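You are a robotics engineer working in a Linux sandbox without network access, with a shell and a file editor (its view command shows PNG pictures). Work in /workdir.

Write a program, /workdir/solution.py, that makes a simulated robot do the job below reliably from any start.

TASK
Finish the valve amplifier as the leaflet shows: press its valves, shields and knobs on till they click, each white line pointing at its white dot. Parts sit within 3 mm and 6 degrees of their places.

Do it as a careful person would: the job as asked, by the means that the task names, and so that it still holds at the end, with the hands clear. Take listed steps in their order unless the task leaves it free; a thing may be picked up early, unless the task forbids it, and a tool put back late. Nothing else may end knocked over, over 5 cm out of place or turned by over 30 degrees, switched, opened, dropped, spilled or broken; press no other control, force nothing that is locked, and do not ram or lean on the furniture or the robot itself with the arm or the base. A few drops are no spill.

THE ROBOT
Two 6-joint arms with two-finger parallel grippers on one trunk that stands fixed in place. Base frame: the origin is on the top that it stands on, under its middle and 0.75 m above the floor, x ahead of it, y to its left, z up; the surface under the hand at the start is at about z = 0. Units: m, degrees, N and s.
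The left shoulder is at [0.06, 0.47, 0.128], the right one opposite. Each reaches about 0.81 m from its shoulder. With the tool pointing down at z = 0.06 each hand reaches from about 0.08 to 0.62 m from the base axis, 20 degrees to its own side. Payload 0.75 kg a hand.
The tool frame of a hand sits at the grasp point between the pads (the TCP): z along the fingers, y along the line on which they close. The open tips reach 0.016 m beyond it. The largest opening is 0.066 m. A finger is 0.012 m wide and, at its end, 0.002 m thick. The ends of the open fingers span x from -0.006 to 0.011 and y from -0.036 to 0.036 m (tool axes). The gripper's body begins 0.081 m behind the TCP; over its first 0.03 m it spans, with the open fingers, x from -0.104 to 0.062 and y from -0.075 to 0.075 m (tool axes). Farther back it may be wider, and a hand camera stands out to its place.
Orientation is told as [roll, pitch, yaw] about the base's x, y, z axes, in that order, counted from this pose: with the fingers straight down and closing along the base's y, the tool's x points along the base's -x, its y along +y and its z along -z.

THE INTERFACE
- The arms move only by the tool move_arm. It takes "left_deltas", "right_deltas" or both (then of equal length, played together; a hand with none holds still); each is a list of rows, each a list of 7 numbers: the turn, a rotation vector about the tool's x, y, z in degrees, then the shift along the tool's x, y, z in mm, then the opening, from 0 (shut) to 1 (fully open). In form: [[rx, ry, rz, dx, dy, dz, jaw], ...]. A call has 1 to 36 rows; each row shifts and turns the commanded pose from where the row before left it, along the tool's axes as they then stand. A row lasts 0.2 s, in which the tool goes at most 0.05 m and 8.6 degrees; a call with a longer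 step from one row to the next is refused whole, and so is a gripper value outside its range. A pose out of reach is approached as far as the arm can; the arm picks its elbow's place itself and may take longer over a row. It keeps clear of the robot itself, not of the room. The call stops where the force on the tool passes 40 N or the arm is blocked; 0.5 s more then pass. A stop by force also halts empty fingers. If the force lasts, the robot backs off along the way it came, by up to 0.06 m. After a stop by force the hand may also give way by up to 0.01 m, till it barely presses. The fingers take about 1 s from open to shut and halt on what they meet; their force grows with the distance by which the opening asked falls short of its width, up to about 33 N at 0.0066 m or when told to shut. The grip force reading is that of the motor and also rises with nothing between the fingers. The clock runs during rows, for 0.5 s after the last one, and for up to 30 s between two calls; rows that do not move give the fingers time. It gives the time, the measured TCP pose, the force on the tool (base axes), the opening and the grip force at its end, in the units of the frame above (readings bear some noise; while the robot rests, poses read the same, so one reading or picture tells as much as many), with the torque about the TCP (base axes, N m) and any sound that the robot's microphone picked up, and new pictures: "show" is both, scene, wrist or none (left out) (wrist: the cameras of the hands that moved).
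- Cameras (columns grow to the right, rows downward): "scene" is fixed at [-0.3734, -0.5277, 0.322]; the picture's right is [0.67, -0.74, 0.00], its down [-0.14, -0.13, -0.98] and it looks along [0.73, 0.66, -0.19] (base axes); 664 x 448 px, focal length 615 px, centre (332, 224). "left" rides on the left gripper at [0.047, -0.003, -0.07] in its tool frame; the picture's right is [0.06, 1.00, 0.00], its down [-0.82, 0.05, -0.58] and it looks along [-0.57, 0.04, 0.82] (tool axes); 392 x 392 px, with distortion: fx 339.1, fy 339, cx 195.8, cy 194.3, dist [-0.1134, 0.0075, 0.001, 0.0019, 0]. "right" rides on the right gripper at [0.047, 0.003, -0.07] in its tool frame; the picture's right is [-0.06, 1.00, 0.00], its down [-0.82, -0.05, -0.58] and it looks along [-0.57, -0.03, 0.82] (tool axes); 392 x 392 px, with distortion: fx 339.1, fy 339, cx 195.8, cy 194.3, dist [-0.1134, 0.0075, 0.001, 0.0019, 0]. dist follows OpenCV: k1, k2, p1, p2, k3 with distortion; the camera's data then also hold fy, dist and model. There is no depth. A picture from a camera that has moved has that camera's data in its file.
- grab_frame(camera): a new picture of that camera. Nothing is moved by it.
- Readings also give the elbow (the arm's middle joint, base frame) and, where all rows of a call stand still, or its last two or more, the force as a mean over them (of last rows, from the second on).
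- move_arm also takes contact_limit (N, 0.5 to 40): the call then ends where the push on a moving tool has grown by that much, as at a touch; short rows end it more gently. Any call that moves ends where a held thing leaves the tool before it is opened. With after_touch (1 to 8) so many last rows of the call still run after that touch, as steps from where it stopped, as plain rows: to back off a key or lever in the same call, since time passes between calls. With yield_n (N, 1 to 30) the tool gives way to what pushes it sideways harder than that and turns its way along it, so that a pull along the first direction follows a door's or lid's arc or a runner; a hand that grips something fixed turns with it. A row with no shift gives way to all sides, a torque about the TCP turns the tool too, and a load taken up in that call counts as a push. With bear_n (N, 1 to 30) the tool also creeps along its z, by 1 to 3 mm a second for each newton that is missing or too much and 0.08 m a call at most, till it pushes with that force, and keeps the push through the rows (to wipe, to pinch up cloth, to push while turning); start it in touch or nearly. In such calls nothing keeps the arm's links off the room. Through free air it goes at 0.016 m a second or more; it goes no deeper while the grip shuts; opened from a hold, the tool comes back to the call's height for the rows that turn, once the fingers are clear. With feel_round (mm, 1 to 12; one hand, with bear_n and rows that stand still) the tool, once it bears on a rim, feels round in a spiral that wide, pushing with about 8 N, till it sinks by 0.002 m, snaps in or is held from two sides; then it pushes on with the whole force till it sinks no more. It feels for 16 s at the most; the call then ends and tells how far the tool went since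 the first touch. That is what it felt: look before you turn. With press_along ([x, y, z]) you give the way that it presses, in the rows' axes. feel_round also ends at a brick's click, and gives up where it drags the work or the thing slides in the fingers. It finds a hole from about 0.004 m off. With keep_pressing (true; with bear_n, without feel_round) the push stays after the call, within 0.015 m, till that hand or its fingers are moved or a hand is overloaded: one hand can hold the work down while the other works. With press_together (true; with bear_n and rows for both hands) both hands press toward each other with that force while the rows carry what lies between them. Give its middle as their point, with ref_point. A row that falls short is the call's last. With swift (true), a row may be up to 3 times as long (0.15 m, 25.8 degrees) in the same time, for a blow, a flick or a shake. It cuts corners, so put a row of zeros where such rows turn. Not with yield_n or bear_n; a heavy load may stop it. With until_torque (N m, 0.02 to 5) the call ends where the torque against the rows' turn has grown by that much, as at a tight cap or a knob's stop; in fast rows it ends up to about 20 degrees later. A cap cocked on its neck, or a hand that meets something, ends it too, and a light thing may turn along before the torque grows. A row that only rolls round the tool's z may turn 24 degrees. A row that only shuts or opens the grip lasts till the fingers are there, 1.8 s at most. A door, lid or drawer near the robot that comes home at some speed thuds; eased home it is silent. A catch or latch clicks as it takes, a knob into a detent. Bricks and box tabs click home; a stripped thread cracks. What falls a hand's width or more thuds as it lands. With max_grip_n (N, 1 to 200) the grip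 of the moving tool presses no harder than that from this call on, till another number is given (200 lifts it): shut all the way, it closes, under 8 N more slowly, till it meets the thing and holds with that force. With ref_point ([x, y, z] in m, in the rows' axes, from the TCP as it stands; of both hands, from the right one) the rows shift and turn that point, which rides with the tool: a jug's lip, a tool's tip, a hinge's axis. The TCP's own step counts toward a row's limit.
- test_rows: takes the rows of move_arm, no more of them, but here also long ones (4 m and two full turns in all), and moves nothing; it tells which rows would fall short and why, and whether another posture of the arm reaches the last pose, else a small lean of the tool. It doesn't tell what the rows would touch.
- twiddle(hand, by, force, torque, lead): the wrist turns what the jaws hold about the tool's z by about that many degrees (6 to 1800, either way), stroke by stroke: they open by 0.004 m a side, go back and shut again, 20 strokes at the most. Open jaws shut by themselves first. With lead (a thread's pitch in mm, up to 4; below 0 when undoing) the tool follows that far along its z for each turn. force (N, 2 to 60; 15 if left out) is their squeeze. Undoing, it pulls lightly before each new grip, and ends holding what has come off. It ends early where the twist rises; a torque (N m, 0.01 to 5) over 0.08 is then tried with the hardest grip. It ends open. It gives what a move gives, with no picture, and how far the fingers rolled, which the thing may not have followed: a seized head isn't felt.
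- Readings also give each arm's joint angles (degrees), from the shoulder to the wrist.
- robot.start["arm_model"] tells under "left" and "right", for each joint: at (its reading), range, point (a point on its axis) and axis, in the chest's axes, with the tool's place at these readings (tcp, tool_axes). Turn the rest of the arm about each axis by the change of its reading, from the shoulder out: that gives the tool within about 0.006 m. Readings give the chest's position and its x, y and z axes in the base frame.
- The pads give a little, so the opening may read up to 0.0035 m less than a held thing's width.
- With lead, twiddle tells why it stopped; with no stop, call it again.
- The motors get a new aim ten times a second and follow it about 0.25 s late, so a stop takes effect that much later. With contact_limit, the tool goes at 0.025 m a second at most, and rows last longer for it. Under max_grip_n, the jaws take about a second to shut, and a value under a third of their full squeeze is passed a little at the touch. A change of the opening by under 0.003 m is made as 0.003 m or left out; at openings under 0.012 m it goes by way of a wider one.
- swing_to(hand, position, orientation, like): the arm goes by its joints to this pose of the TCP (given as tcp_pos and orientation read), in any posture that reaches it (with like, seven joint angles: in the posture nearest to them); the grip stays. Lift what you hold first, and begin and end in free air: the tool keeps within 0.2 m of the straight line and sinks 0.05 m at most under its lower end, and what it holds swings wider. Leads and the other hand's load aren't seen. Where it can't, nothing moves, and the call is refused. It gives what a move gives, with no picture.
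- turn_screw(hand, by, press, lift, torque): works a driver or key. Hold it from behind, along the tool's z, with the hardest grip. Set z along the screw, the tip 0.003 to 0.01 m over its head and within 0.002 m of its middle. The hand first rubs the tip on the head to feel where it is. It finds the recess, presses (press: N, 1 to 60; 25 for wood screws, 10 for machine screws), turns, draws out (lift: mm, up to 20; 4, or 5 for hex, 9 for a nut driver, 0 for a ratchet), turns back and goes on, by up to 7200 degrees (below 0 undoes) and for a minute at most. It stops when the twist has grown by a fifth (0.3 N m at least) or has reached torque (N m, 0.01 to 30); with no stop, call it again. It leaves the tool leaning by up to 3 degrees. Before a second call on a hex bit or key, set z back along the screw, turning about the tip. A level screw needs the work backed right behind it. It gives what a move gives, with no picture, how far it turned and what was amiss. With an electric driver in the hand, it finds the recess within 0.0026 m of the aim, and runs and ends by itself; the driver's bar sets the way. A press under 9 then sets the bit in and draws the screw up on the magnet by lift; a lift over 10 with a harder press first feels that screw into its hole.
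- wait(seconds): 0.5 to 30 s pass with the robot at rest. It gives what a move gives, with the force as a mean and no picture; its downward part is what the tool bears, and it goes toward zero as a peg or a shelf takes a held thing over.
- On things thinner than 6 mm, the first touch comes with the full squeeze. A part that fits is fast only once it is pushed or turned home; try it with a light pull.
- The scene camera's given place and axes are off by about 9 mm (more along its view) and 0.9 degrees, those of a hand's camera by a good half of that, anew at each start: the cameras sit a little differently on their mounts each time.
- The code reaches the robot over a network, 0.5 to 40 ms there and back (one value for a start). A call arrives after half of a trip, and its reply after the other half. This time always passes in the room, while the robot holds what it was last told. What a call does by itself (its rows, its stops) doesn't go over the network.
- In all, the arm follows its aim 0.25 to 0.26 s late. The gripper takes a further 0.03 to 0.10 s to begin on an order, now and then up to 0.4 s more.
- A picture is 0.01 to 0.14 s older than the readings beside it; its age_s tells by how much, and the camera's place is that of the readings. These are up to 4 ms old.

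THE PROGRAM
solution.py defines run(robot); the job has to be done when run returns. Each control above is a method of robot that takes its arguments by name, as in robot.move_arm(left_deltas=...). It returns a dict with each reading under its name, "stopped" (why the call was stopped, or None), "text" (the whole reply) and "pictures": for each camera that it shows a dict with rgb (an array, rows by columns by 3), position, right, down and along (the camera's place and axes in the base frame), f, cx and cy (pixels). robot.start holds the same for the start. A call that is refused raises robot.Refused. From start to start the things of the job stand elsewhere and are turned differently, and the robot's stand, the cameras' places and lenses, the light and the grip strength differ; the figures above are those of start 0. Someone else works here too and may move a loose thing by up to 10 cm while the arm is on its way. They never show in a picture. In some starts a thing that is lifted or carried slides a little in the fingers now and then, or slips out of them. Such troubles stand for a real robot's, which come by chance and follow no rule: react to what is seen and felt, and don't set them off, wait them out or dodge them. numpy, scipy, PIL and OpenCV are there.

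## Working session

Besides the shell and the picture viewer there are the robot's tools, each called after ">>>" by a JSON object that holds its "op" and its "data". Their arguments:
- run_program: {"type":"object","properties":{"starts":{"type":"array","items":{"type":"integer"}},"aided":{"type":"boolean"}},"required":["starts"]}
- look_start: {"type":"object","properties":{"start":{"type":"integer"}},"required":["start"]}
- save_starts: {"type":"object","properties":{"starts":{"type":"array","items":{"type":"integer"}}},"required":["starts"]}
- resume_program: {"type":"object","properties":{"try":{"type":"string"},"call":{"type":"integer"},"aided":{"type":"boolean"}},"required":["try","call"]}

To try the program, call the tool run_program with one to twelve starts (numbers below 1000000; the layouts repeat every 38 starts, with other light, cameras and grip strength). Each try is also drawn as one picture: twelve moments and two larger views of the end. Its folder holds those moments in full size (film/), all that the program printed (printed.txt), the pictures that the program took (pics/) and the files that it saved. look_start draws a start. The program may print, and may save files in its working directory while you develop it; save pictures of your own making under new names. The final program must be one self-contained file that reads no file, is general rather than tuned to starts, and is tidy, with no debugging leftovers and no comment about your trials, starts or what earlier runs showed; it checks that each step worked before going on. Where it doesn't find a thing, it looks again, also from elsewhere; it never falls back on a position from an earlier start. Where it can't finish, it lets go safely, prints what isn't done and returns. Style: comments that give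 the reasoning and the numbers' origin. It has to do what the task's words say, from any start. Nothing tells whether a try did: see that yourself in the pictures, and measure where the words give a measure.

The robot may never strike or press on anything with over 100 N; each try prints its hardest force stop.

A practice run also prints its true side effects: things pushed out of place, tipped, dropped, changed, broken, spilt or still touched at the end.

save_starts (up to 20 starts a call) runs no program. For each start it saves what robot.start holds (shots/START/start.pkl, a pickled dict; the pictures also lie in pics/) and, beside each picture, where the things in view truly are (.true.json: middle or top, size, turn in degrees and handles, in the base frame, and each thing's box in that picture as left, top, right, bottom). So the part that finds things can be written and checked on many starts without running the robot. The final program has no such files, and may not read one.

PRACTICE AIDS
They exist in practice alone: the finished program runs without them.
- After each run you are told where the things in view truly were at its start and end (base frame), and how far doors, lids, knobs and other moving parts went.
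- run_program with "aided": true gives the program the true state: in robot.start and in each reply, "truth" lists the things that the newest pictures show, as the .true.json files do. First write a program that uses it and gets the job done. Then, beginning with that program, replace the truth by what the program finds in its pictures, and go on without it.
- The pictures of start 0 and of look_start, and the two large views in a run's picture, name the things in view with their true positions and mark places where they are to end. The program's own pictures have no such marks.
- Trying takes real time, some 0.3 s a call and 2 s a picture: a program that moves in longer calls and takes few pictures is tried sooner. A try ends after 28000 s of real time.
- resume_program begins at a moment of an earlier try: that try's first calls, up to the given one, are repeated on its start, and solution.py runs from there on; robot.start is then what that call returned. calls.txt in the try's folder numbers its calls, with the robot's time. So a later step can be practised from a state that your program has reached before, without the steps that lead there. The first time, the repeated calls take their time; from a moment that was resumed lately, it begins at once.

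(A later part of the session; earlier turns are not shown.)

```bash
cd /workdir && cat x_dev.py; cat mk.sh; sed -n 1,245p src/c_world.py
```

```text
import sys,pickle,time,traceback,resource
np.set_printoptions(precision=2,suppress=True,linewidth=200)
NAMES={'short valve':'short valve','tall valve':'tall valve','shield':'valve shield','knob':'pointer knob'}
class Dev(Job):
    def __init__(s,robot):
        super().__init__(robot);s.V=[];s.L=[];s.T={};s.G=None;s.tag='cal';s.t0=time.process_time();s.truth=[];s.acc=[];s.nset=0
        look=s.driver.look
        def mylook(arm):
            v=look(arm);v.n=len(s.V);s.truth=s.driver.reply.get('truth',[])
            for t in s.truth:
                if t['name']=='valve amplifier': s.T['amp']=t
                if t['name'] in('valve amplifier','valve board','knob board','amplifier leaflet'):
                    u=s.U.setdefault(t['name'],t)
                    if np.linalg.norm(np.subtract(u['centre'],t['centre']))>.0025 or abs(u['yaw']-t['yaw'])>1.5: s.P('  MOVED',t['name'],np.subtract(t['centre'],u['centre'])/MM,t['yaw']-u['yaw']);s.U[t['name']]=t
            s.V.append(dict(side=v.arm.side,q=v.q,width=v.width,tag=s.tag,t=s.driver.reply['clock'],truth=[t for t in s.truth if t['name'] in NAMES.values() or 'board' in t['name'] or t['name']=='valve amplifier'],part=s.part and s.part.kind.name,held=s.part and (s.held.R,s.held.p),
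                 parts=[(p.kind.name,p.pose.R,p.pose.p) for p in s.scene.parts],
                 pic=dict(jpg=cv2.imencode('.jpg',v.rgb,[1,97,cv2.IMWRITE_JPEG_SAMPLING_FACTOR,cv2.IMWRITE_JPEG_SAMPLING_FACTOR_444])[1],f=v.focal[0],fy=v.focal[1],cx=v.centre[0],cy=v.centre[1],dist=v.dist)))
            return v
        s.driver.look=mylook;s.M=[];follow=s.driver.follow;s.f=open('log.txt','w')
        def myfollow(arm,path,**o):
            q0=s.driver.joints(arm);t0=s.driver.reply['clock'];ok=False
            try: follow(arm,path,**o);ok=True
            finally: s.M.append(dict(side=arm.side,q0=q0,path=np.array(path),trim=arm.trim.copy(),q1=s.driver.joints(arm),ok=ok,t0=t0,t1=s.driver.reply['clock'],who=sys._getframe(1).f_code.co_name,who2=sys._getframe(2).f_code.co_name,F=s.load(arm),held=s.part is not None,w=s.driver.width(arm)))
        s.driver.follow=myfollow;send=s.driver.send;receive=s.driver.receive
        def mysend(arm,*a,**o):
            try: send(arm,*a,**o)
            except Stopped as e:
                s.P('  STOP',[f.name for f in traceback.extract_stack()[-7:-1] if f.name not in('follow','myfollow','play')],str(e)[:110],(s.driver.joints(arm)/DEG).round(),arm.in_step);raise
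        s.driver.send=mysend
        def myreceive(r):
            receive(r);h=r.get('heard')
            if h:
                s.acc.append('<%s>'%h)
                if str(h)!='snap': s.P('  HEARD',h)
        s.driver.receive=myreceive;s.U={};tc=s.driver.take_command;s.tc=[]
        def mytc(arm):
            a=s.driver.tool(arm);t=s.driver.reply['clock'];tc(arm);d=a.gap(s.driver.tool(arm))[0]/MM;s.tc.append((d,s.driver.reply['clock']-t,arm.in_step))
            if d>3 or not arm.in_step: s.P('  RESYNC %.1f'%d,arm.in_step)
        s.driver.take_command=mytc
    def load(s,arm): return np.array(s.driver.reply.get(arm.side+'_mean force',s.driver.reply[arm.side+'_ft_force']))
    def P(s,*a): print('%4.0f %3d'%(s.driver.reply['clock'],len(s.V)),*a,flush=True,file=s.f)
    def cmp(s,kind,pose,line=True):
        T=[t for t in s.truth if t['name']==NAMES[kind.name]]
        if not T or s.G is None: return ''
        t=min(T,key=lambda t:np.linalg.norm(s.G@np.array(t['centre'])-pose.p));o='e%.1f,%.1f,%.1f t%.0f/%d'%(*((pose.p-s.G@np.array(t['centre']))/MM),np.arccos(pose.R[2,2].clip(-1,1))/DEG,t['tilt'])
        if line and t['tilt']<15 and kind is not SHIELD: o+=' y%.1f'%(wrapped(yaw_of(pose)-yaw_of(s.G)-(t['yaw']-(135 if kind is KNOB else 90))*DEG)/DEG)
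        return o
    def hl(s,tag):
        s.tag=tag;v=s.driver.look(s.arm);return '[%s w%.1f %s]'%(tag,v.width/MM,s.cmp(s.part.kind,v.tool@s.held))
    def calibrate_arms(s):
        super().calibrate_arms();t=s.T.get('amp');s.P('cal',s.scene.amp.p,'cpu %.0f'%(time.process_time()-s.t0))
        if t: s.G=s.scene.amp@flat_pose(*t['centre'][:2],t['yaw']*DEG).inv()
    def survey(s):
        s.tag='survey';super().survey();sc=s.scene;s.P('survey',[int(bool(x)) for x in(sc.leaflet,sc.valve_board,sc.knob_board)],' '.join('%s%.0f:%.2f'%(p.kind.name[:3],np.arccos(p.pose.R[2,2].clip(-1,1))/DEG,p.quality) for p in sc.parts if not p.fitted),'MISSING' if sc.missing() else '','cpu %.0f'%(time.process_time()-s.t0))
    def search(s,*a):
        s.tag='search';s.P('search');super().search(*a);s.P('searched',[k.name for k in s.scene.missing()])
    def examine(s,part):
        tag=s.tag;s.tag='examine';n=len(s.V);r=super().examine(part);s.tag=tag
        s.P('examine',part.kind.name,(part.pose.p/MM).round(),'n',len(s.V)-n,'q%.2f f%.0f'%(part.quality,getattr(part,'margin',0)),'l%.2f'%part.line[1] if getattr(part,'line',None) else '',s.cmp(part.kind,part.pose),'' if r else 'GONE');return r
    def press(s,tool):
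        super().press(tool);s.acc.append('d%s'%((s.driver.tool(s.arm).p-tool.p)/MM).round(1))
        if s.part: s.acc.append(s.hl('pressed'))
    def push_home(s,part):
        s.acc=[];h=np.nan
        try: h=super().push_home(part);return h
        finally: s.tag='pushed';s.driver.look(s.arm);s.P('   push',part.kind.name,s.arm.side,' '.join(s.acc),'h%.1f'%(h/MM),s.cmp(part.kind,part.pose));s.acc=[]
    def grasp(s,*a):
        s.tag='closed';super().grasp(*a);s.acc.append('[closed w%.1f %s]'%(s.sight.view.width/MM,s.cmp(s.part.kind,s.sight.view.tool@s.held)))
    def take(s,*a):
        s.tag='pre';s.acc=[]
        try: super().take(*a)
        finally: s.P('  ',' '.join(s.acc))
    def watch(s,line):
        s.tag='line' if line else 'hover';r=super().watch(line)
        if not line: s.acc.append('[hover %s]'%s.cmp(s.part.kind,s.driver.tool(s.arm)@s.held,False))
        return r
    def follow_amp(s):
        s.tag='amp';a=s.scene.amp;super().follow_amp()
        if a is not s.scene.amp: s.P('AMP SHIFT',np.array(a.gap(s.scene.amp))/[MM,DEG])
    def follow_board(s):
        s.tag='board';a=s.scene.valve_board;super().follow_board();b=s.scene.valve_board;t=[t for t in s.truth if t['name']=='valve board']
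        s.P('board',(b.p-a.p)[:2]/MM,'e',(b.p-s.G@np.array(t[0]['centre']))[:2]/MM if t and s.G else '')
    def line_miss(s,k):
        s.tag='knob';s.acc=[];m=super().line_miss(k);s.P('knob miss %.1f'%(m/DEG),*s.acc,s.cmp(KNOB,k.pose));s.acc=[];return m
    def release(s,*a):
        if s.tag!='pressed': s.acc.append(s.hl('down'))
        super().release(*a)
    def put(s,place,*a):
        part=s.part;s.acc=[];s.tag='put';n=s.driver.snaps
        try: super().put(place,*a)
        finally: s.P('  ',' '.join(s.acc));s.acc=[]
        s.tag='after';s.driver.look(s.arm);s.P('  put',s.cmp(part.kind,part.pose,place.final),'CLICKED' if s.driver.snaps>n else '')
    def note(s,w,*a):
        if w=='plan':
            p=a[0];g=p.grip
            s.P('plan',p.part.kind.name,'NONE' if g is None else '%s c%.1f r%.1f h%.0f b%.0f p%.0f roll%.0f g%.1f > %s %s'%(p.arm.side,p.cost,p.room/MM,(g[0]+p.part.kind.length/2)/MM,g[1]/MM,g[2]/DEG,g[3]/DEG,g[4]/MM,'GOAL' if p.place.final else 'UP' if p.place.pose.R[2,2]>.9 else 'LIE',(p.place.pose.p/MM).round()),'cpu %.0f'%(time.process_time()-s.t0))
        elif w=='pre': s.acc.append('pre%.2f'%a[0])
        elif w=='low': s.acc.append('%.0f:%.1f'%(a[0]/MM,a[1]/MM))
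        elif w=='press': s.acc.append('F%d:%.0f'%(a[0],s.load(s.arm)[2]))
        elif w=='line': s.acc.append('[L%.1f c%.2f %s]'%(a[1]/DEG,a[2],s.cmp(s.part.kind,a[0].tool@s.held)))
        elif w=='slid': s.acc.append('SLID%s,%.0f'%(((s.held.p-a[0].p)/MM).round(1),s.held.gap(a[0])[1]/DEG))
        elif w=='knob': s.acc+=['%.1f/%.2f'%(x/DEG,c) for x,c in a[0][1:]]
        elif w=='amp': s.P('amp',np.array(a[0])/[MM,DEG] if a[0] else 'UNSEEN')
        else:
            s.P(w,*a);s.nset+=1
            if not isinstance(a[0],Setback): s.P('Traceback',traceback.format_exc()[-700:])
            if s.nset>7 or s.driver.reply['clock']>5500: raise RuntimeError('too many setbacks')
    def dump(s):
        sc=s.scene;f=lambda p:p and (p.R,p.p)
        pickle.dump(dict(arms={a.side:dict(a.__dict__,command=None,nominal_mount=f(a.nominal_mount)) for a in s.arms},amp=f(sc.amp),G=f(s.G),V=s.V,M=s.M,flats=[f(p) for p in(sc.valve_board,sc.knob_board,sc.leaflet)]),open('log.pkl','wb'))
def run(robot):
    j=Dev(robot)
    try: j.work()
    except Exception: j.P(traceback.format_exc()[-700:])
    j.finish();j.P('END',len(j.to_do()),'sync',np.mean(j.tc,0),np.max(j.tc,0));j.dump();print('END fitted',len(j.scene.fitted()),'cpu %.0f'%(time.process_time()-j.t0),'MB',resource.getrusage(0).ru_maxrss//1024)
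cat src/*.py x_dev.py > solution.py; python3 -c "import solution"


# --------------------------------------------------------------------------- the things on the table

def outside_by(*excess):
    """The signed distance to a box, from how far a point exceeds it along each axis."""
    return np.sqrt(sum(np.maximum(over, 0) ** 2 for over in excess)) + np.minimum(np.max(excess, 0), 0)


class Box:
    """A box between two corners, given in mm in some frame."""

    def __init__(self, frame, low, high):
        self.pose, self.half = frame @ Pose(p=np.add(low, high) / 2 * MM), np.subtract(high, low) / 2 * MM

    def distance(self, points):
        return outside_by(*np.moveaxis(np.abs(self.pose.local(points)) - self.half, -1, 0))

    def depth(self, origin, rays):
        """How far along each ray the box is met; infinite where it is missed."""
        ends = [(side * self.half - self.pose.local(origin)) / (rays @ self.pose.R + 1e-12) for side in (-1, 1)]
        near, far = np.minimum(*ends).max(-1), np.maximum(*ends).min(-1)
        return np.where((near < far) & (near > 0), near, np.inf)


class Stack:
    """Cylinders (from height, to height, radius), given in mm, round the z axis of some frame."""

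    def __init__(self, frame, cylinders):
        self.pose, self.cylinders = frame, np.array(cylinders) * MM

    def distance(self, points):
        x, y, z = np.moveaxis(self.pose.local(points), -1, 0)
        out = np.sqrt(x * x + y * y)
        return np.min([outside_by(out - r, np.maximum(low - z, z - high)) for low, high, r in self.cylinders], axis=0)


class Heap:
    """Things that are no part of the job, as the cells of a grid that they fill."""

    CELL = 12 * MM

    def __init__(self, corner, filled):
        filled = np.pad(filled, ((0, 0), (0, 0), (0, 20)))
        self.corner = corner
        self.gaps = (ndimage.distance_transform_edt(~filled) - ndimage.distance_transform_edt(filled)) * self.CELL

    def distance(self, points):
        indices = (points - self.corner).reshape(-1, 3).T / self.CELL
        return ndimage.map_coordinates(self.gaps, indices, order=1, mode="nearest").reshape(points.shape[:-1])


class Scene:
    """What is known to stand on the table. Until the survey has shown better, everything far ahead counts
    as taken, and so does everything up to the height of the transformers and of standing valves."""

    def __init__(self, arms):
        # The trunk and the arms' feet, as large as test_rows shows them to be.
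        self.robot = [Stack(Pose(), [(0, 600, 80)])]
        self.robot += [Stack(flat_pose(*arm.shoulder[:2], 0), [(0, 85, 122), (0, 160, 70)]) for arm in arms]
        self.clutter = [Box(Pose(), (-900, -900, 0), (900, 900, 125)), Box(Pose(), (460, -900, 0), (900, 900, 300))]
        self.heaps, self.surveyed = [], False
        self.amp = self.valve_board = self.knob_board = self.leaflet = None
        self.parts = []

    def boxes(self):
        """The amplifier's case and transformers, and the two boards."""
        boxes = []
        if self.amp:
            boxes += [Box(self.amp, (-100, -90, 0), (100, 90, 50))]
            boxes += [Box(self.amp, (x - 5.5, -92, 0), (x + 5.5, 92, 52)) for x in (-105.5, 105.5)]
            boxes += [Box(self.amp, (x - 33, 42, 0), (x + 33, 83, 102)) for x in (-52, 52)]
        if self.valve_board:
            boxes += [Box(self.valve_board, (-62.5, -72.5, 0), (62.5, 72.5, 8)),
                      Box(self.valve_board, (-56, -65.5, 0), (56, 65.5, 23))]
        if self.knob_board:
            boxes += [Box(self.knob_board, (-65, -80, 0), (65, 80, 8))]
        if self.leaflet:
            boxes += [Box(self.leaflet @ Pose(turn(EX * -30 * DEG), (0, -98 * MM, 0)), (-210, 0, 0), (210, 150, 306))]
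        return boxes

    def posts(self):
        """The amplifier's sockets and shafts."""
        places = [(xy, 15.5) for xy in SOCKETS] + [(xy, 3) for xy in SHAFTS] if self.amp else []
        return [Stack(self.amp @ flat_pose(*xy, 0), [(50, 64.5, radius)]) for xy, radius in places]

    def missing(self):
        return [kind for kind in (*VALVES, SHIELD, KNOB) if sum(part.kind is kind for part in self.parts) < kind.wanted]

    def loose(self, kind):
        return [part for part in self.parts if part.kind is kind and not part.fitted]

    def fitted(self):
        return [part for part in self.parts if part.fitted]

    def on_amp(self, part):
        return np.all(np.abs(self.amp.local(part.pose.p)[:2]) < [111 * MM, 92 * MM])

    def fence(self):
        """Beyond the surveyed part of the table, other things count as standing everywhere."""
        self.clutter = [Box(Pose(), (640, -900, 0), (900, 900, 900))]
        for sign in (1, -1):
            edge = max([sign * self.amp.p[1] + 0.46] + [sign * part.pose.p[1] + 0.07 for part in self.parts]) / MM
            near, far = sorted([sign * edge, sign * 1000])
            self.clutter += [Box(Pose(), (-900, near, 0), (900, far, 80)), Box(Pose(), (430, near, 0), (900, far, 300))]

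    def things(self, without=None):
        return self.boxes() + self.posts() + [part.solid() for part in self.parts if part is not without]

    def solids(self, without=None):
        """All that the arms have to keep clear of."""
        unknown = self.heaps if self.surveyed else [Box(Pose(), (-900, -900, 0), (900, 900, 105))]
        return self.robot + self.clutter + unknown + self.things(without)


def room(solids, points, ample=60 * MM, radii=0):
    """The distance of each point or ball from the table and from the nearest solid, true up to what is ample.
    A heap may be cloth that lies right against a part, so to be in one counts only as a tight squeeze."""
    middle = points.reshape(-1, 3).mean(0)
    reach = np.linalg.norm(points - middle, axis=-1).max() + ample
    least = points[..., 2] - radii
    for solid in solids:
        if solid.distance(middle) < reach:
            gap = solid.distance(points) - radii
            least = np.minimum(least, np.maximum(gap, 2 * MM + gap / 15) if isinstance(solid, Heap) else gap)
    return least


# --------------------------------------------------------------------------- keeping clear

# A finger's cross-section as the other hand's camera shows it, in mm and tool axes: z, least and
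# greatest x, and how far its inner and outer faces lie outside half the opening.
FINGER = np.array([(-70, -21, 19, 6.5, 28), (-48, -28, 28, 5, 28), (-38, -25, 21, 4.5, 26.5),
                   (-20, -18, 16, 3, 18.5), (0, -9, 12, 1, 9), (16, -3, 8, 0, 2.5)]) * MM
# Balls (x, y, z, radius) round the rail, the two cameras and the wrist.
HAND_BALLS = np.array([(x, y, -87, 20) for x in (-10, 12) for y in range(-60, 61, 20)]
                      + [(47, 0, -80, 16), (-48, 0, -116, 30), (-74, 0, -118, 32), (-98, 0, -112, 32),
                         (-8, 0, -128, 42), (-8, 0, -164, 46), (-8, 0, -200, 46)]) * MM
LINK_RADIUS = 42 * MM
TRANSIT_ROOM = 15 * MM


def finger_skin():
    """Points on the finger that lies toward +y, at no opening; denser toward the tip."""
    points = []
    for z in np.array([16, 13, 9, 4, -2, -9, -17, -26, -37, -48, -60]) * MM:
        least, most, inner, outer = (np.interp(z, FINGER[:, 0], column) for column in FINGER[:, 1:].T)
        points += [(x, y, z) for x in np.linspace(least, most, 3 + int((most - least) / (11 * MM)))
                   for y in (inner, outer)]
        points += [(x, (inner + outer) / 2, z) for x in (least, most) if z < 0]
    return np.array(points)


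FINGER_SKIN = finger_skin()


def fingers(opening):
    one = FINGER_SKIN + EY * opening / 2
    return np.vstack([one, one * [1, -1, 1]])


def hand_balls(opening, load=np.zeros((0, 4))):
    """The whole hand with its load as balls in the tool frame; the fingers' have no radius."""
    return np.vstack([np.c_[fingers(opening), np.zeros(2 * len(FINGER_SKIN))], HAND_BALLS, load])


def along(a, b, count):
    return np.linspace(a, b, count)


def own_room(arm, q, tools):
    """The room between the hand's body and the upper arm, for arrays of postures and their tool poses."""
    points = placed(tools, HAND_BALLS[:, :3]) - arm.shoulder
    link = (arm.elbow(q) - arm.shoulder)[..., None, :]
    share = np.clip(np.sum(points * link, -1, keepdims=True) / (UPPER_ARM @ UPPER_ARM), 0, 1)
    return (np.linalg.norm(points - share * link, axis=-1) - HAND_BALLS[:, 3]).min(-1) - LINK_RADIUS - 8 * MM


def arm_rooms(solids, arm, q, balls):
    """The room that the hand and forearm have in a posture: from the arm's own links, the table and each solid."""
    elbow, wrist, tool = arm.links(q, arm.errors)
    forearm, front = along(elbow, wrist, 7), HAND_BALLS[:-3]
    own = np.linalg.norm((tool @ front[:, :3])[:, None] - forearm[:-1], axis=-1).min(1) - front[:, 3]
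    points, radii = np.vstack([tool @ balls[:, :3], forearm]), np.r_[balls[:, 3], [LINK_RADIUS] * 7]
    gaps = np.array([points[:, 2]] + [solid.distance(points) for solid in solids]) - radii
    return np.r_[own.min() - 0.6 * LINK_RADIUS, own_room(arm, q, tool), gaps.min(1)]


def arm_solids(arm, q):
    """An arm as the other one has to avoid it."""
    elbow, wrist, tool = arm.links(q, arm.errors)
    links = [Stack(Pose(axes_from(b - a, EX), a), [(-45, 345, 45)]) for a, b in ((arm.shoulder, elbow), (elbow, wrist))]
    return links + [Box(tool, (-45, -62, -80), (65, 62, 18)), Box(tool, (-130, -80, -245), (65, 80, -65))]


def find_route(solids, arm, start, goal, balls, rng):
    """Postures that lead from one to another in free air: straight if that is clear, else by way of
    raised ones. None if there is no such way."""
    ends = np.array([arm_rooms(solids, arm, q, balls) for q in (start, goal)])
    tips = [arm.tool(q).p for q in (start, goal)]

    def clear(a, b):
        for q in along(a, b, 2 + int(np.abs(b - a).max() / (3 * DEG)))[1:]:
            # From something that an end is itself close to, the room needed grows with the distance gone.
            gone = np.linalg.norm(arm.tool(q).p - tips, axis=1, keepdims=True)
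            if np.any(arm_rooms(solids, arm, q, balls) < np.minimum((ends + 0.2 * gone - 2 * MM).min(0), TRANSIT_ROOM)):
                return False
        return True

    def raised(q, spread):
        """The hand rises as it is, or the whole arm does from the shoulder."""
        if rng.random() < 0.5:
            step = np.r_[rng.normal(0, 8 * spread, 3), rng.normal([0, 0, 2 * spread], spread)]
            return arm.solve(arm.tool(q).nudged(step))
        return np.clip(q + rng.normal([0, -8 * spread, 0, 0, 0, 0], 3 * spread), *(JOINT_RANGE + [DEG, -DEG]).T)

    if clear(start, goal):
        return [goal]
    for attempt in range(400):
        spread = 15 * MM + 0.15 * MM * attempt
        vias = [raised(q, spread) for q in ([(start + goal) / 2], [start, goal], [start], [goal])[attempt % 4]]
        if all(arm.reach(arm.tool(q)) is not None for q in vias):
            if all(clear(a, b) for a, b in zip([start] + vias, vias + [goal])):
                return vias + [goal]
    return None


def viewpoints(solids, arm, start, target, distances, slants, merit, rng):
    """Yields postures that show a target from the given range of distances and of angles off the
    vertical, best first by merit(directions to the eye, postures) less the joints' travel."""
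    slant = rng.uniform(*slants, (2500, 1)) * DEG
    directions = np.sin(slant) * heading(rng.uniform(0, 7, len(slant))) + np.cos(slant) * UP
    eyes = target + directions * rng.uniform(*distances, slant.shape)
    postures = arm.solve(aimed(arm, eyes, target, rng.uniform(0, 7, len(slant))))
    usable = (range_left(postures) > 3 * DEG) & (np.abs(postures[:, 3]) < 115 * DEG)
    postures, directions = postures[usable], directions[usable]
    balls = hand_balls(FULL_OPENING)
    for q in postures[np.argsort(0.06 * np.abs(postures - start).max(1) - merit(directions, postures))]:
        if arm_rooms(solids, arm, q, balls).min() > TRANSIT_ROOM:
            yield q
```

```bash
cd /workdir && cat src/d_find.py
```

```text
# --------------------------------------------------------------------------- finding things by their outlines

FLAT_SIZE, FLAT_FOCAL = 432, 340.0
RED, BLACK, GLINT = range(3)


def ramp(x, low, high):
    return np.clip((x - low) / (high - low), 0, 1)


def blur(image, pixels):
    return cv2.GaussianBlur(np.float32(image), (0, 0), pixels)


def slopes(image):
    return [cv2.Scharr(image, -1, *order, scale=1 / 32) for order in ((1, 0), (0, 1))]


def packed(*layers):
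    """Maps are kept as whole thousandths, which halves the memory that they take."""
    return (np.dstack(layers) * 1000).astype(np.int16)


def unpacked(values):
    return values * np.float32(0.001)


class Evidence:
    """What a view says of outlines, in a picture without distortion. `edges` holds their direction at twice
    its angle, with a strength relative to the surroundings so that light and shade count alike. `cues` holds
    how red, black and glinting it is, and `depth` how far off a known thing bars the sight."""

    def __init__(self, view, screens):
        self.view, self.camera = view, view.camera
        rays = square(FLAT_SIZE, 1 / FLAT_FOCAL) + UP
        uv = view.project(rays, Pose()).astype(np.float32)
        picture = cv2.remap(view.rgb, uv, None, cv2.INTER_CUBIC, borderMode=cv2.BORDER_REPLICATE)
        picture = np.log(picture + np.float32(20))
        smooth = blur(picture, 0.7)
        gx, gy = slopes(smooth)
        (gxx, gxy), (_, gyy) = slopes(gx), slopes(gy)
        # With the curvature added, a thin line answers in its middle, as a step does.
        xx, yy, xy = gx * gx + gxx * gxx + gxy * gxy, gy * gy + gyy * gyy + gxy * gxy, gx * gy + gxy * (gxx + gyy)
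        power, lines = (xx + yy).mean(-1), np.dstack([(xx - yy).mean(-1), 2 * xy.mean(-1)])
        # Slopes under 0.015 a pixel are grain.
        self.edges = packed(lines / (0.5 * power + blur(power, 3) + 0.015 ** 2)[..., None])

        depth = np.full((FLAT_SIZE // 3,) * 2, 9.0)
        for screen in screens:
            depth = np.minimum(depth, screen.depth(self.camera.p, rays[1::3, 1::3] @ self.camera.R.T))
        depth = cv2.resize(depth, (FLAT_SIZE,) * 2, interpolation=cv2.INTER_NEAREST) * view.inside(uv, 3)
        for sign in (1, -1):
            corners = np.array([[(x, sign * (view.width / 2 + y), z) for x in (least, most) for y in (inner, outer)]
                                for z, least, most, inner, outer in FINGER[2:]])
            for piece in zip(corners, corners[1:]):
                hull = cv2.convexHull(self.pixels(view.tool @ np.vstack(piece)).astype(np.int32))
                cv2.fillConvexPoly(depth, hull, 0)
                cv2.polylines(depth, [hull], True, 0, 8)
        self.depth = packed(depth)

        # Pins, mica and the chrome cap glint: they have strong edges in more than one direction.
        glint = np.sqrt(np.maximum(blur(power, 4) - np.linalg.norm(blur(lines, 4), axis=-1), 0) / 2)
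        light = smooth.max(-1)
        self.cues = packed(ramp(smooth[..., 0] - smooth[..., 1], 0.35, 0.7),
                           ramp(np.percentile(light[depth > 0], 70) - light, 0.3, 0.8), ramp(glint, 0.025, 0.065))
        # Green and blue tell white from the red base as well as from the black one.
        self.white = packed(picture[..., 1:].mean(-1))[..., 0]

    def pixels(self, points):
        P = self.camera.local(points)
        return P[..., :2] / np.maximum(P[..., 2:], 1e-3) * FLAT_FOCAL + (FLAT_SIZE - 1) / 2

    def at(self, layers, points):
        return unpacked(sample(layers, self.pixels(points)))

    def shows(self, points, depth=None):
        free = self.at((self.depth if depth is None else depth)[..., 0], points)
        return free > np.abs(self.camera.local(points)[..., 2] - 3 * MM)

    def uncovered(self, others):
        """Where in the picture there is none of the other parts."""
        free = np.ones(self.white.shape, np.uint8)
        for part in others:
            if self.camera.local(part.pose.p)[2] > part.kind.length:
                cv2.fillConvexPoly(free, cv2.convexHull(self.pixels(part.pose @ part.kind.skin).astype(np.int32)), 0)
        return cv2.erode(free, None)[..., None]

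    def widened(self, pixels, others, with_cues=True):
        """Edges with depth, and cues. They are spread out, for poses that are still some pixels off, and lack
        what other parts account for."""
        free = self.uncovered(others)
        edges = self.edges * free
        if pixels > 0.5:
            edges = blur(edges, pixels) * np.float32(np.hypot(1, pixels / 1.1))
            edges /= np.maximum(unpacked(cv2.magnitude(*cv2.split(edges))), 1)[..., None]
        cues = blur(self.cues * free, max(pixels, 1)).astype(np.int16) if with_cues else None
        return np.dstack([edges.astype(np.int16), self.depth]), cues


def pieces(corners, length=4.5):
    """Cuts a line through corners (mm) into pieces of about a length."""
    corners = np.asarray(corners, float)
    runs = [along(a, b, 2 + int(np.linalg.norm(b - a) / length)) for a, b in zip(corners, corners[1:])]
    return np.vstack([np.stack([run[:-1], run[1:]], 1) for run in runs])


def ring(x, y, z, radius):
    angles = np.linspace(0, 2 * np.pi, 1 + 2 * max(4, int(0.7 * radius)))
    return pieces(np.c_[x + radius * np.cos(angles), y + radius * np.sin(angles), z + 0 * angles], 99)


def oblong(x, y, z):
    return pieces([(-x, -y, z), (x, -y, z), (x, y, z), (-x, y, z), (-x, -y, z)], 6)


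class Shape:
    """An outline that can be laid over pictures. Its pose is a middle and a direction: for the things that
    lie flat on the table that of their x axis. `strength` is how well each piece shows as a rule."""

    free, spots = np.array([1, 1, 0]), ()

    def __init__(self, lines, strength=0.7):
        self.lines, self.strength = lines * MM, np.full(len(lines), strength, np.float32)
        self.lever = np.linalg.norm(self.lines, axis=-1).mean()
        # The pieces' weights for each 5 degrees of the eye's elevation.
        self.weights = np.tile(self.strength, (37, 1))

    def frames(self, directions, to_eye):
        up = np.broadcast_to(UP, directions.shape)
        return np.stack([directions, np.cross(up, directions), up], -1)

    def score(self, camera, maps, middles, directions, stride):
        """For each pose: the length of outline, in pixels, that a view bears out less half of what it should,
        and the length that it can see. Rough poses are tried with every few pieces, and more leniently."""
        to_eye = unit(camera.p - middles)
        frames = self.frames(directions, to_eye)
        elevation = np.arcsin(np.sum(frames[..., 2] * to_eye, -1).clip(-1, 1)) / DEG
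        seen_as = np.concatenate([camera.R.T @ frames, camera.local(middles)[..., None]], -1).astype(np.float32)

        def project(points):
            x, y, z = seen_as.transpose(1, 0, 2) @ np.c_[points, np.ones(len(points))].T.astype(np.float32)
            z = np.maximum(z, 10 * MM)
            return x / z * FLAT_FOCAL + (FLAT_SIZE - 1) / 2, y / z * FLAT_FOCAL + (FLAT_SIZE - 1) / 2, z

        def read(layers, u, v):
            return [unpacked(layer) for layer in cv2.split(cv2.remap(layers, u, v, cv2.INTER_LINEAR))]

        (u0, v0, z), (u1, v1, _) = project(self.lines[::stride, 0]), project(self.lines[::stride, 1])
        du, dv = u1 - u0, v1 - v0
        straight, slanted, depth = read(maps[0], (u0 + u1) / 2, (v0 + v1) / 2)
        length = np.sqrt(du * du + dv * dv) + 1e-6
        edge = np.maximum((straight * (dv * dv - du * du) - 2 * slanted * du * dv) / (length * length), -0.3)
        weight = self.weights[np.round(elevation / 5).astype(int) + 18, ::stride] * length * (depth > z - 5 * MM)
        gain = stride * np.sum(weight * (edge - self.strength[::stride] / (1 + stride)), 1)
        seen = stride * weight.sum(1)
        if len(self.spots):
            cue, worth, steepest = self.spots[:, 3:].T
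            u, v, z = project(self.spots[:, :3])
            shown = (read(maps[0], u, v)[2] > z - 5 * MM) & (elevation[:, None] < steepest)
            weight = worth * MM * FLAT_FOCAL / z * shown
            gain += np.sum(weight * (np.choose(cue.astype(int), read(maps[1], u, v)) - 0.55), 1)
            seen += weight.sum(1)
        return gain, seen


class Kind(Shape):
    """A kind of part: a solid of revolution, given in mm from its foot. Its direction is that of its axis, and
    its outline's x faces the eye.
    body: cylinders (from height, to height, radius) that the hand has to respect
    holds: where it may be pinched (from height, to height, cost)
    opaque: frusta (height, radius, height, radius) that hide what lies behind them
    flanks: frusta with a strength
    rims: (height, radius, strength)
    grain: (from height, to height, radius, strength) where shading and highlights run along the axis
    spots: (x, y, height, cue, worth in mm of outline, greatest elevation from which it shows)
    line: the white line's ends (radius, height, radius, height) and its width"""

    free = np.ones(3)

    def __init__(self, name, wanted, body, holds, opaque, flanks, rims, grain, spots=(), line=None):
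        length = body[-1][1]
        self.name, self.wanted, self.holds = name, wanted, holds
        self.length, self.radius = length * MM, max(radius for _, _, radius in body) * MM
        self.body = np.array(body) - [length / 2, length / 2, 0]
        self.skin = np.vstack([ring(0, 0, h, r)[:, 0] for low, high, r in self.body
                               for h in np.linspace(low, high, 2 + int((high - low) / 10))]) * MM
        groups = [(pieces([(0, sign * r0, h0), (0, sign * r1, h1)]), strength)
                  for h0, r0, h1, r1, strength in flanks for sign in (1, -1)]
        groups += [(ring(0, 0, h, r), strength) for h, r, strength in rims]
        low, high, radius, strength = grain
        groups += [(pieces(radius * heading(angle * DEG) + np.outer([low, high], UP), 9), strength)
                   for angle in (-42, -13, 13, 42)]
        lines = np.vstack([group for group, _ in groups])
        super().__init__(lines - UP * length / 2, [strength for group, strength in groups for _ in group])
        self.spots = np.array([(x * MM, y * MM, (h - length / 2) * MM, *rest) for x, y, h, *rest in spots])
        if line:
            r0, h0, r1, h1, width = np.array(line) * MM
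            self.line, self.line_width = along(EX * r0 + UP * h0, EX * r1 + UP * h1, 10) - UP * self.length / 2, width
            self.line_faces = UP if h0 == h1 else EX
        _, slope, rise = unit(lines[:, 1] - lines[:, 0]).T
        for weights, elevation in zip(self.weights, np.arange(-90, 91, 5) * DEG):
            sight = np.array([np.cos(elevation), 0, np.sin(elevation)])
            x, y, z = np.moveaxis(lines[:, :1] + np.arange(1, length)[:, None] * sight, -1, 0)
            for h0, r0, h1, r1 in opaque:
                inside = (z > h0 + 0.5) & (z < h1 - 0.5) & (np.hypot(x, y) < np.interp(z, (h0, h1), (r0, r1)) - 0.7)
                weights[inside.any(1)] = 0
            # A cone's flank is its outline only when seen from the side, and the same goes for the grain.
            weights[(rise > 0.1) & (np.abs(slope * sight[2]) > 0.3)] = 0
            weights[(rise > 0.1) & (lines[:, 0, 0] * abs(sight[2]) > 0.75 * lines[:, 0, 0])] = 0

    def frames(self, directions, to_eye):
        across = unit(np.cross(directions, to_eye))
        return np.stack([np.cross(across, directions), across, directions], -1)


def valve(name, length, base, mica, colour, worth):
    """From the foot up: spigot and pins, the base, glass with two mica discs, and a chrome cap."""
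    socle, cone = (13, 14.9, base, 14.9), (length - 9.6, 12.5, length, 3.9)
    return Kind(name, 2,
                body=[(0, 13, 4), (13, base, 14.7), (base, length - 8, 13.8), (length - 8, length - 4, 8.5),
                      (length - 4, length, 4)],
                holds=[(base + 5, length - 14, 0), (16, base - 3, 0.5), (4, 9, 6)],
                opaque=[(0, 4, 13, 4), socle, (mica, 5, length - 20, 5), (length - 16, 11.5, *cone[:2]), cone],
                flanks=[(*socle, 0.8), (2, 9.4, 11, 9.4, 0.5), (2, 3.5, 11, 3.5, 0.5),
                        (base + 2, 14.1, length - 10, 14.1, 0.4), (*cone, 0.3)],
                rims=[(13.5, 14.7, 0.65), (base, 14.9, 0.5), (mica, 12.2, 0.75), (length - 21, 12.1, 0.4),
                      (length - 16.3, 12.6, 0.45), (*cone[:2], 0.4), (*cone[2:], 0.35)],
                grain=(mica + 3, length - 23, 14, 0.36),
                spots=[(0, 0, length - 13, GLINT, 25, 91), (0, 0, 7, GLINT, 25, 30), (0, 0, mica - 2, GLINT, 12, 50)]
                + [(x, y, (13 + base) / 2, colour, worth, 68) for x, y in ((14, 0), (11, -9), (11, 9))],
                line=(15, 16, 15, base - 3, 3.1))


# All measures below were taken from hand camera pictures of the things in known places.
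SHORT, TALL = VALVES = valve("short valve", 69, 30.3, 38.4, RED, 18), valve("tall valve", 95, 33.3, 42, BLACK, 3)
SHIELD = Kind("shield", 2, body=[(0, 76, 18.2)], holds=[(20, 64, 0)], opaque=[(0, 18, 76, 18)],
              flanks=[(2, 18, 74, 18, 0.85)], rims=[(0.3, 18.1, 0.7), (76, 16.9, 0.7), (76, 8.7, 0.7)],
              grain=(6, 70, 18, 0.36))
KNOB = Kind("knob", 3, body=[(0, 2.6, 11.7), (2.6, 18, 10.3)], holds=[(8, 12, 0)],
            opaque=[(0, 11.8, 2.6, 11.8), (0, 10.3, 17.5, 10.3)],
            flanks=[(0, 11.9, 2.6, 11.9, 0.7), (4, 10.4, 17, 10.4, 0.8)],
            rims=[(0.3, 11.9, 0.7), (17.8, 10.1, 0.6)], grain=(5.5, 15, 10.3, 0.36),
            spots=[(0, 0, 9, BLACK, 12, 91), (0, -6, 9, BLACK, 10, 91), (0, 6, 9, BLACK, 10, 91)],
            line=(1.5, 18, 9, 18, 2.6))

FOAM_TOP = 23.5 * MM
HOLES = np.array([(x, y) for x in (-31, 31) for y in (-35, 35)]) * MM
VALVE_BOARD = Shape(np.vstack([oblong(56, 65.5, 23), oblong(62.5, 72.5, 8)]
                              + [ring(*hole / MM, 23, 5.5) for hole in HOLES]))
KNOB_BOARD = Shape(oblong(65, 80, 8))
# The amplifier's deck, its wooden cheeks and the tops of its transformers.
AMPLIFIER = Shape(np.vstack([oblong(100, 90, 50.7), oblong(111, 92, 52)]
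                            + [oblong(33, 20, 102) + (x, 63, 0) for x in (-52, 52)]))
# The leaflet's edge and the frames of its pictures, as (across, up the sheet); it leans back by 30 degrees.
LEAFLET = Shape(np.vstack([pieces([(u, w / 2 - 98, w * 0.866) for u, w in line], 14) for line in (
    [(-210, 7), (210, 7), (210, 305), (-210, 305), (-210, 7)], [(-201, 145), (201, 145)],
    [(-201, 13), (201, 13), (201, 275), (-201, 275), (-201, 13)], [(-100.5, 13), (-100.5, 275)])]), 0.5)


def total_score(shape, evidences, maps, middles, directions, stride=1):
    gain, seen = np.zeros((2, len(middles)))
    for evidence, picture in zip(evidences, maps):
        x, y, z = evidence.camera.local(middles).T
        near = np.flatnonzero(np.maximum(np.abs(x), np.abs(y)) < 0.6 * z + 1.5 * shape.lever)
        for chunk in np.array_split(near, len(near) // 700 + 1) if len(near) else []:
            more = shape.score(evidence.camera, picture, middles[chunk], directions[chunk], stride)
< truncated lines 269-284 >
... doubt, rng, count, others=()):
    """Climbs from rough poses, each within `doubt` of the truth if it is the right one, by random steps on
    ever sharper edges, and drops the poorer ones on the way. Gives (gain, seen, middle, direction), best first."""
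    while True:
        maps = [evidence.widened(0.55 * doubt * FLAT_FOCAL / max(evidence.camera.p[2] - middles[0, 2], 0.15),
                                 others, len(shape.spots)) for evidence in evidences]
        stride = 3 if doubt > 3 * MM else 2 if doubt > 1.5 * MM else 1
        gain, seen = total_score(shape, evidences, maps, middles, directions, stride)
        kept = distinct(gain, middles, directions, shape.lever, 1.5 * doubt + 2 * MM, count)
        middles, directions, each = middles[kept], directions[kept], np.arange(len(kept))
        if doubt < 0.2 * MM:
            return list(zip(gain[kept], seen[kept], middles, directions))
        tries = int(np.clip(1000 / len(kept), 16, 120))
        for size in doubt * np.array([0.6, 0.45, 0.3]):
            steps = rng.normal(0, size, (2, len(kept), tries, 3)) * shape.free
            steps[:, :, 0] = 0
            moved, turned = middles[:, None] + steps[0], unit(directions[:, None] + steps[1] / shape.lever)
            gain, _ = total_score(shape, evidences, maps, moved.reshape(-1, 3), turned.reshape(-1, 3), stride)
            best = gain.reshape(len(kept), tries).argmax(1)
            middles, directions = moved[each, best], turned[each, best]
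        doubt, count, maps = doubt / 2, max(count // 2, min(count, 4)), None


def find_flat(shape, evidences, low, high, yaws, rng):
    """The pose of a thing that lies flat somewhere between two corners, or None."""
    count = int(np.prod(np.subtract(high, low)) * np.ptp(yaws) * shape.lever / (7 * MM) ** 3)
    middles = np.c_[rng.uniform(low, high, (count, 2)), np.zeros(count)]
    directions = heading(rng.uniform(*yaws, count))
    gain, seen, middle, direction = fit(shape, evidences, middles, directions, 6 * MM, rng, 60)[0]
    return Pose(axes_from(UP, direction), middle) if gain > 0.02 * max(seen, 2500) else None


def coloured(views, points):
    """For each view, whether the points show another hue than the table, which fills most of a camera's pictures."""
    table = {arm: np.median([view.rgb[::8, ::8] for view in views if view.arm is arm], (0, 1, 2))
             for arm in {view.arm for view in views}}
    tints = np.log([(sample(view.rgb, view.project(points)) + 20.0) / (table[view.arm] + 20) for view in views])
    return np.linalg.norm(tints - tints.mean(-1, keepdims=True), axis=-1) > 0.25


def find_heaps(evidences, scene):
    """Space is taken where most views, by two or more, show something other than the table. Views in which
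    a known thing lies in line tell nothing, and lumps of under 40 cells are chance. Views from above can't tell
    where a heap ends, so it is cut off at the height of the scene's fence."""
    y, step = scene.amp.p[1], Heap.CELL
    cells = np.moveaxis(np.mgrid[0.06:0.62:step, y - 0.6:y + 0.6:step, 1.5 * step:80 * MM:step], 0, -1)
    telling = np.array([evidence.at(evidence.depth * evidence.uncovered(scene.parts), cells)[..., 0] > 8
                        for evidence in evidences])
    other = coloured([evidence.view for evidence in evidences], cells)
    lumps, _ = ndimage.label((telling & other).sum(0) >= 2 + (telling & ~other).sum(0))
    filled = (lumps > 0) & (np.bincount(lumps.ravel())[lumps] >= 40)
    return [Heap(cells[0, 0, 0], filled)] if filled.any() else []


class Part:
    """A loose or fitted part. Its pose lies at its middle, z along its axis and, once `lined`, x toward its
    white line. `quality` tells how well the pictures bear that out; `fitted` is the step that it has fulfilled."""

    def __init__(self, kind, middle, axis):
        self.kind, self.pose = kind, Pose(axes_from(axis, EX), middle)
        self.lined, self.fitted, self.quality = False, None, 0.0

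    def solid(self):
        return Stack(self.pose, self.kind.body)

    def upright(self):
        return self.pose.R[2, 2] > np.cos(12 * DEG)

    def rests(self, scene, play=4.5 * MM):
        """Whether it touches something without being inside it. A spigot may be in a hole, a knob on a shaft."""
        points = np.vstack([self.kind.skin, -UP * self.kind.length / 2])
        gaps = room(scene.things(self), self.pose @ points, 10 * MM)
        return gaps.min() < play and gaps[np.hypot(*points[:, :2].T) > 5 * MM].min() > -play - 0.5 * MM


def resting_poses(kind, evidences, scene, low, high, rng):
    """Random poses in which a part might lie, stand or lean between two corners, whose heights are those
    of the ground. Its first spot is put only where the views agree on that spot's cue."""
    ahead = kind.spots[0, 2] if len(kind.spots) else 0
    least, most = np.add(low, UP * 6 * MM), np.add(high, UP * (kind.length / 2 + ahead + 5 * MM))
    places = rng.uniform(least, most, (int(np.prod(most - least) / (4.5 * MM) ** 3), 3))
    if len(kind.spots):
        cue, shown = np.zeros((2, len(places)))
        for evidence in evidences:
            layer = (evidence.cues * evidence.uncovered(scene.parts))[..., int(kind.spots[0, 3])]
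            shows = evidence.shows(places)
            cue += shows * evidence.at(blur(layer, 3), places)
            shown += shows
        places = places[np.argsort((0.5 - cue) / (shown + 1))[:3000]]
    places = places[room(scene.things(), places) > 0.5 * kind.radius]
    count = 150000 if len(kind.spots) else 300000
    mode = rng.choice(3, count, p=[0.5, 0.1, 0.4])
    rise = np.choose(mode, [rng.normal(0, 0.06, count), rng.choice([1, 1, -1], count), rng.uniform(-0.4, 1, count)])
    level = np.sqrt(1 - rise ** 2)
    directions = heading(rng.uniform(0, 2 * np.pi, count)) * level[:, None] + rise[:, None] * UP
    middles = rng.choice(places, count) + rng.normal(0, 1.5 * MM, (count, 3)) - ahead * directions
    lowest = middles[:, 2] - np.abs(rise) * kind.length / 2 - level * kind.radius
    kept = (lowest > low[2] - 8 * MM) & (lowest < high[2] + 5 * MM)
    return middles[kept], directions[kept]


def find_parts(kinds, evidences, scene, low, high, rng):
    """Adds missing parts to the scene, the surest first, since each then accounts for what it covers."""
    while set(kinds) & set(scene.missing()):
        known, pool = len(scene.parts), []
        for kind in kinds:
            if kind in scene.missing():
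                poses = resting_poses(kind, evidences, scene, low, high, rng)
                fits = fit(kind, evidences, *poses, 5 * MM, rng, 400, scene.parts)
                pool += [Part(kind, middle, axis) for _, _, middle, axis in fits]
        while True:
            maps = [evidence.widened(0, scene.parts) for evidence in evidences]
            scores = [(*np.ravel(total_score(part.kind, evidences, maps, part.pose.p[None], part.pose.R[None, :, 2])),
                       part) for part in pool if part.kind in scene.missing() and part.rests(scene)]
            gain, seen, part = max(scores, key=lambda score: score[0], default=(0, 1, None))
            if gain < max(40, 0.04 * seen):
                break
            part.quality = gain / seen
            scene.parts.append(part)
        if len(scene.parts) == known:
            break


def aligned(kind, pose, evidence, reach, others=()):
    """The pose shifted across the line of sight so that it suits one view best, and how well it then does."""
    for step, pixels in ((reach / 8, 1), (reach / 40, 0)):
        middles = pose.p + square(17, step).reshape(-1, 3) @ axes_from(pose.p - evidence.camera.p, EX).T
        directions = np.tile(pose.R[:, 2], (len(middles), 1))
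        gain, seen = total_score(kind, [evidence], [evidence.widened(pixels, others)], middles, directions)
        best = np.argmax(gain - np.linalg.norm(middles - pose.p, axis=1) / MM)
        pose = Pose(pose.R, middles[best])
    return pose, gain[best] / (seen[best] + 30)


def line_contrast(kind, pose, evidence, angles, offset=0.0, others=()):
    """For the white line turned to each angle about the pose's z: how well a view shows both of its edges,
    and the share of it that is in sight."""
    axes = pose.R @ turns(UP, angles)
    middles, across = pose.p + np.einsum("aij,kj->aki", axes, kind.line + EY * offset), axes[:, None, :, 1]
    sight = unit(evidence.camera.p - middles)
    shows = evidence.shows(middles, evidence.depth * evidence.uncovered(others))
    shows &= np.sum(sight * (axes @ kind.line_faces)[:, None], -1) > 0.12
    shows &= np.abs(np.sum(sight * across, -1)) < 0.8
    blurred = 1.2 * evidence.view.pixel_size(pose.p)
    steps = [evidence.at(evidence.white, middles + side * across * (kind.line_width / 2 - blurred))
             - evidence.at(evidence.white, middles + side * across * (kind.line_width / 2 + blurred))
             for side in (1, -1)]
    contrast = np.sqrt(np.sqrt(np.maximum(steps[0], 0) * np.maximum(steps[1], 0)))
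    return (contrast * shows).sum(1) / np.maximum(shows.sum(1), 3), shows.mean(1)


def summit(angles, values):
    """The middle of the highest peak."""
    offsets = wrapped(angles - angles[values.argmax()])
    weights = np.maximum(values - 0.8 * values.max(), 1e-9) * (np.abs(offsets) < 15 * DEG)
    return angles[values.argmax()] + weights @ offsets / weights.sum()


def find_line(kind, pose, evidences, others):
    """Looks all round a part for its white line, which unlike a highlight stays put from view to view.
    Gives the line's angle about the pose's z, and by how much it outdoes anything else."""
    angles, total, views = np.arange(360) * DEG, 0, 0
    for evidence in evidences:
        seen_at, _ = aligned(kind, pose, evidence, 1.5 * MM, others)
        contrast, share = line_contrast(kind, seen_at, evidence, angles, 0, others)
        total, views = total + contrast * np.minimum(2 * share, 1), views + np.minimum(2 * share, 1)
    clarity = total / (views + 0.5)
    return summit(angles, clarity), clarity.max() - np.roll(clarity, -clarity.argmax())[25:-25].max()


def line_turn(kind, pose, evidence, others=()):
    """By how much a part's line is turned from the pose's x in one close view, and how well it shows.
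    A knob's line tells that by its own direction, wherever its middle may be."""
    angles = np.arange(-32, 32.1, 0.5) * DEG
    offsets = np.arange(-2, 2.1, 0.1) * MM if kind is KNOB else [0]
    contrast = np.max([line_contrast(kind, pose, evidence, angles, offset, others)[0] for offset in offsets], 0)
    return summit(angles, contrast ** 4), contrast.max()


def slide_between(kind, held, before, after, rng):
    """How a part has slid between the pads from one picture to another, in the tool frame; None if it hasn't.
    The camera rides with the part, so the part's edges stay on the same pixels unless it slides."""
    strong = (before.depth[::2, ::2, 0] > 0) & (np.linalg.norm(unpacked(before.edges[::2, ::2]), axis=-1) > 0.35)
    rays = (square(FLAT_SIZE, 1 / FLAT_FOCAL) + UP)[::2, ::2][strong]
    # Each edge is taken to lie where its ray comes closest to the part or meets it, in glass 4 mm farther in.
    points = before.view.arm.mount() @ (rays[:, None] * np.arange(40, 190, 1.5)[:, None] * MM)
    gaps = np.maximum(Stack(held, kind.body).distance(points), -(4 if kind in VALVES else 0.5) * MM)
    own = np.flatnonzero(gaps.min(1) < 0.7 * MM)
    if len(own) < 50:
        return None
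    own = own[::len(own) // 900 + 1]
    points, edges = points[own, gaps[own].argmin(1)], unpacked(before.edges[::2, ::2][strong][own])

    def same_edges(slides, pixels):
        found = after.at(after.widened(pixels, (), False)[0], placed(after.view.tool @ slides, points))
        return np.mean(np.sum(found[..., :2] * edges, -1) * (found[..., 2] > 0), 1)

    def outline(slides, pixels):
        poses = after.view.tool @ slides @ held
        gain, seen = total_score(kind, [after], [after.widened(pixels, ())], poses.p, poses.R[:, :, 2])
        return gain / (seen + 100)

    # One picture hardly tells depth, so slides downward, as that was then or is now, count as the likeliest.
    ways = np.array([5 * before.view.tool.R[2], 5 * after.view.tool.R[2], 1.2 * EX, 1.2 * UP]) * [MM, 0, MM]
    axis = held.R[:, 2]
    pinch = held.p + axis * np.clip((UP * 9 * MM - held.p) @ axis, -kind.length / 2, kind.length / 2)

    def best_slide(score):
        """The slide with the best score, that score, and the score of no slide. Plain shifts and plain turns
        are tried much farther out than mixed ones."""
        shifts, tilts = square(31, 1.2).reshape(-1, 3), np.arange(-6, 6, 0.2)
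        best, seeds = np.vstack([np.pad(shifts, ((0, 0), (2, 0))), np.outer(tilts, np.eye(5)[4])]), np.zeros((1, 5))
        for pixels, size in ((4, 1.2), (2.5, 0.5), (1.5, 0.2), (0.8, 0.08)):
            tried = np.vstack([np.zeros(5), best, rng.choice(seeds, 1500) + rng.normal(0, size, (1500, 5))])
            R = turns(EY, tried[:, 4] * 8 * DEG)
            slides = Pose(R, pinch - R @ pinch + tried[:, :4] @ ways)
            match = score(slides, pixels)
            order = np.argsort(0.07 * np.tanh(np.linalg.norm(tried, axis=1) / 3.5) - match)
            best = seeds = tried[order[:30]]
        return slides[order[0]], match[order[0]], match[0]

    # The edges of a part that is where it was match by 0.13 to 0.4.
    slide, match, unmoved = best_slide(same_edges)
    if match > max(1.3 * unmoved, 0.13):
        return slide
    # One that has gone far looks so different that only its outline, the coarser guide, can be followed.
    if unmoved < 0.04:
        slide, match, unmoved = best_slide(outline)
        if match > unmoved + 0.1:
            return slide
    return None


def refit(part, evidences, others, rng):
    """Fits a part anew, either way round, and looks for its line. True if the views leave no doubt."""
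    kind = part.kind

    def near(middle, axis, spread):
        middles = middle + rng.normal(0, spread, (2000, 3))
        directions = unit(axis + rng.normal(0, 2 * spread / kind.lever, (2000, 3)))
        return fit(kind, evidences, middles, directions, 3 * MM, rng, 24, others)[0]

    first = near(part.pose.p, part.pose.R[:, 2], 4 * MM)
    upended = near(first[2], -first[3], 2 * MM)
    (gain, seen, middle, axis), (second, *_) = sorted([first, upended], key=lambda found: -found[0])
    # What nearly stands does stand: at a slant it would fall.
    part.pose = Pose(axes_from(UP if axis[2] > np.cos(6 * DEG) else axis, EX), middle)
    part.quality = gain / (seen + 100)
    part.margin, part.line = gain - second, None  # DEV
    if kind is SHIELD or not part.upright():
        return gain - second > 40
    angle, clarity = find_line(kind, part.pose, evidences, others)
    part.line = angle, clarity  # DEV
    part.pose, part.lined = part.pose @ Pose(turn(UP * angle)), clarity > 0.2
    return part.lined
```

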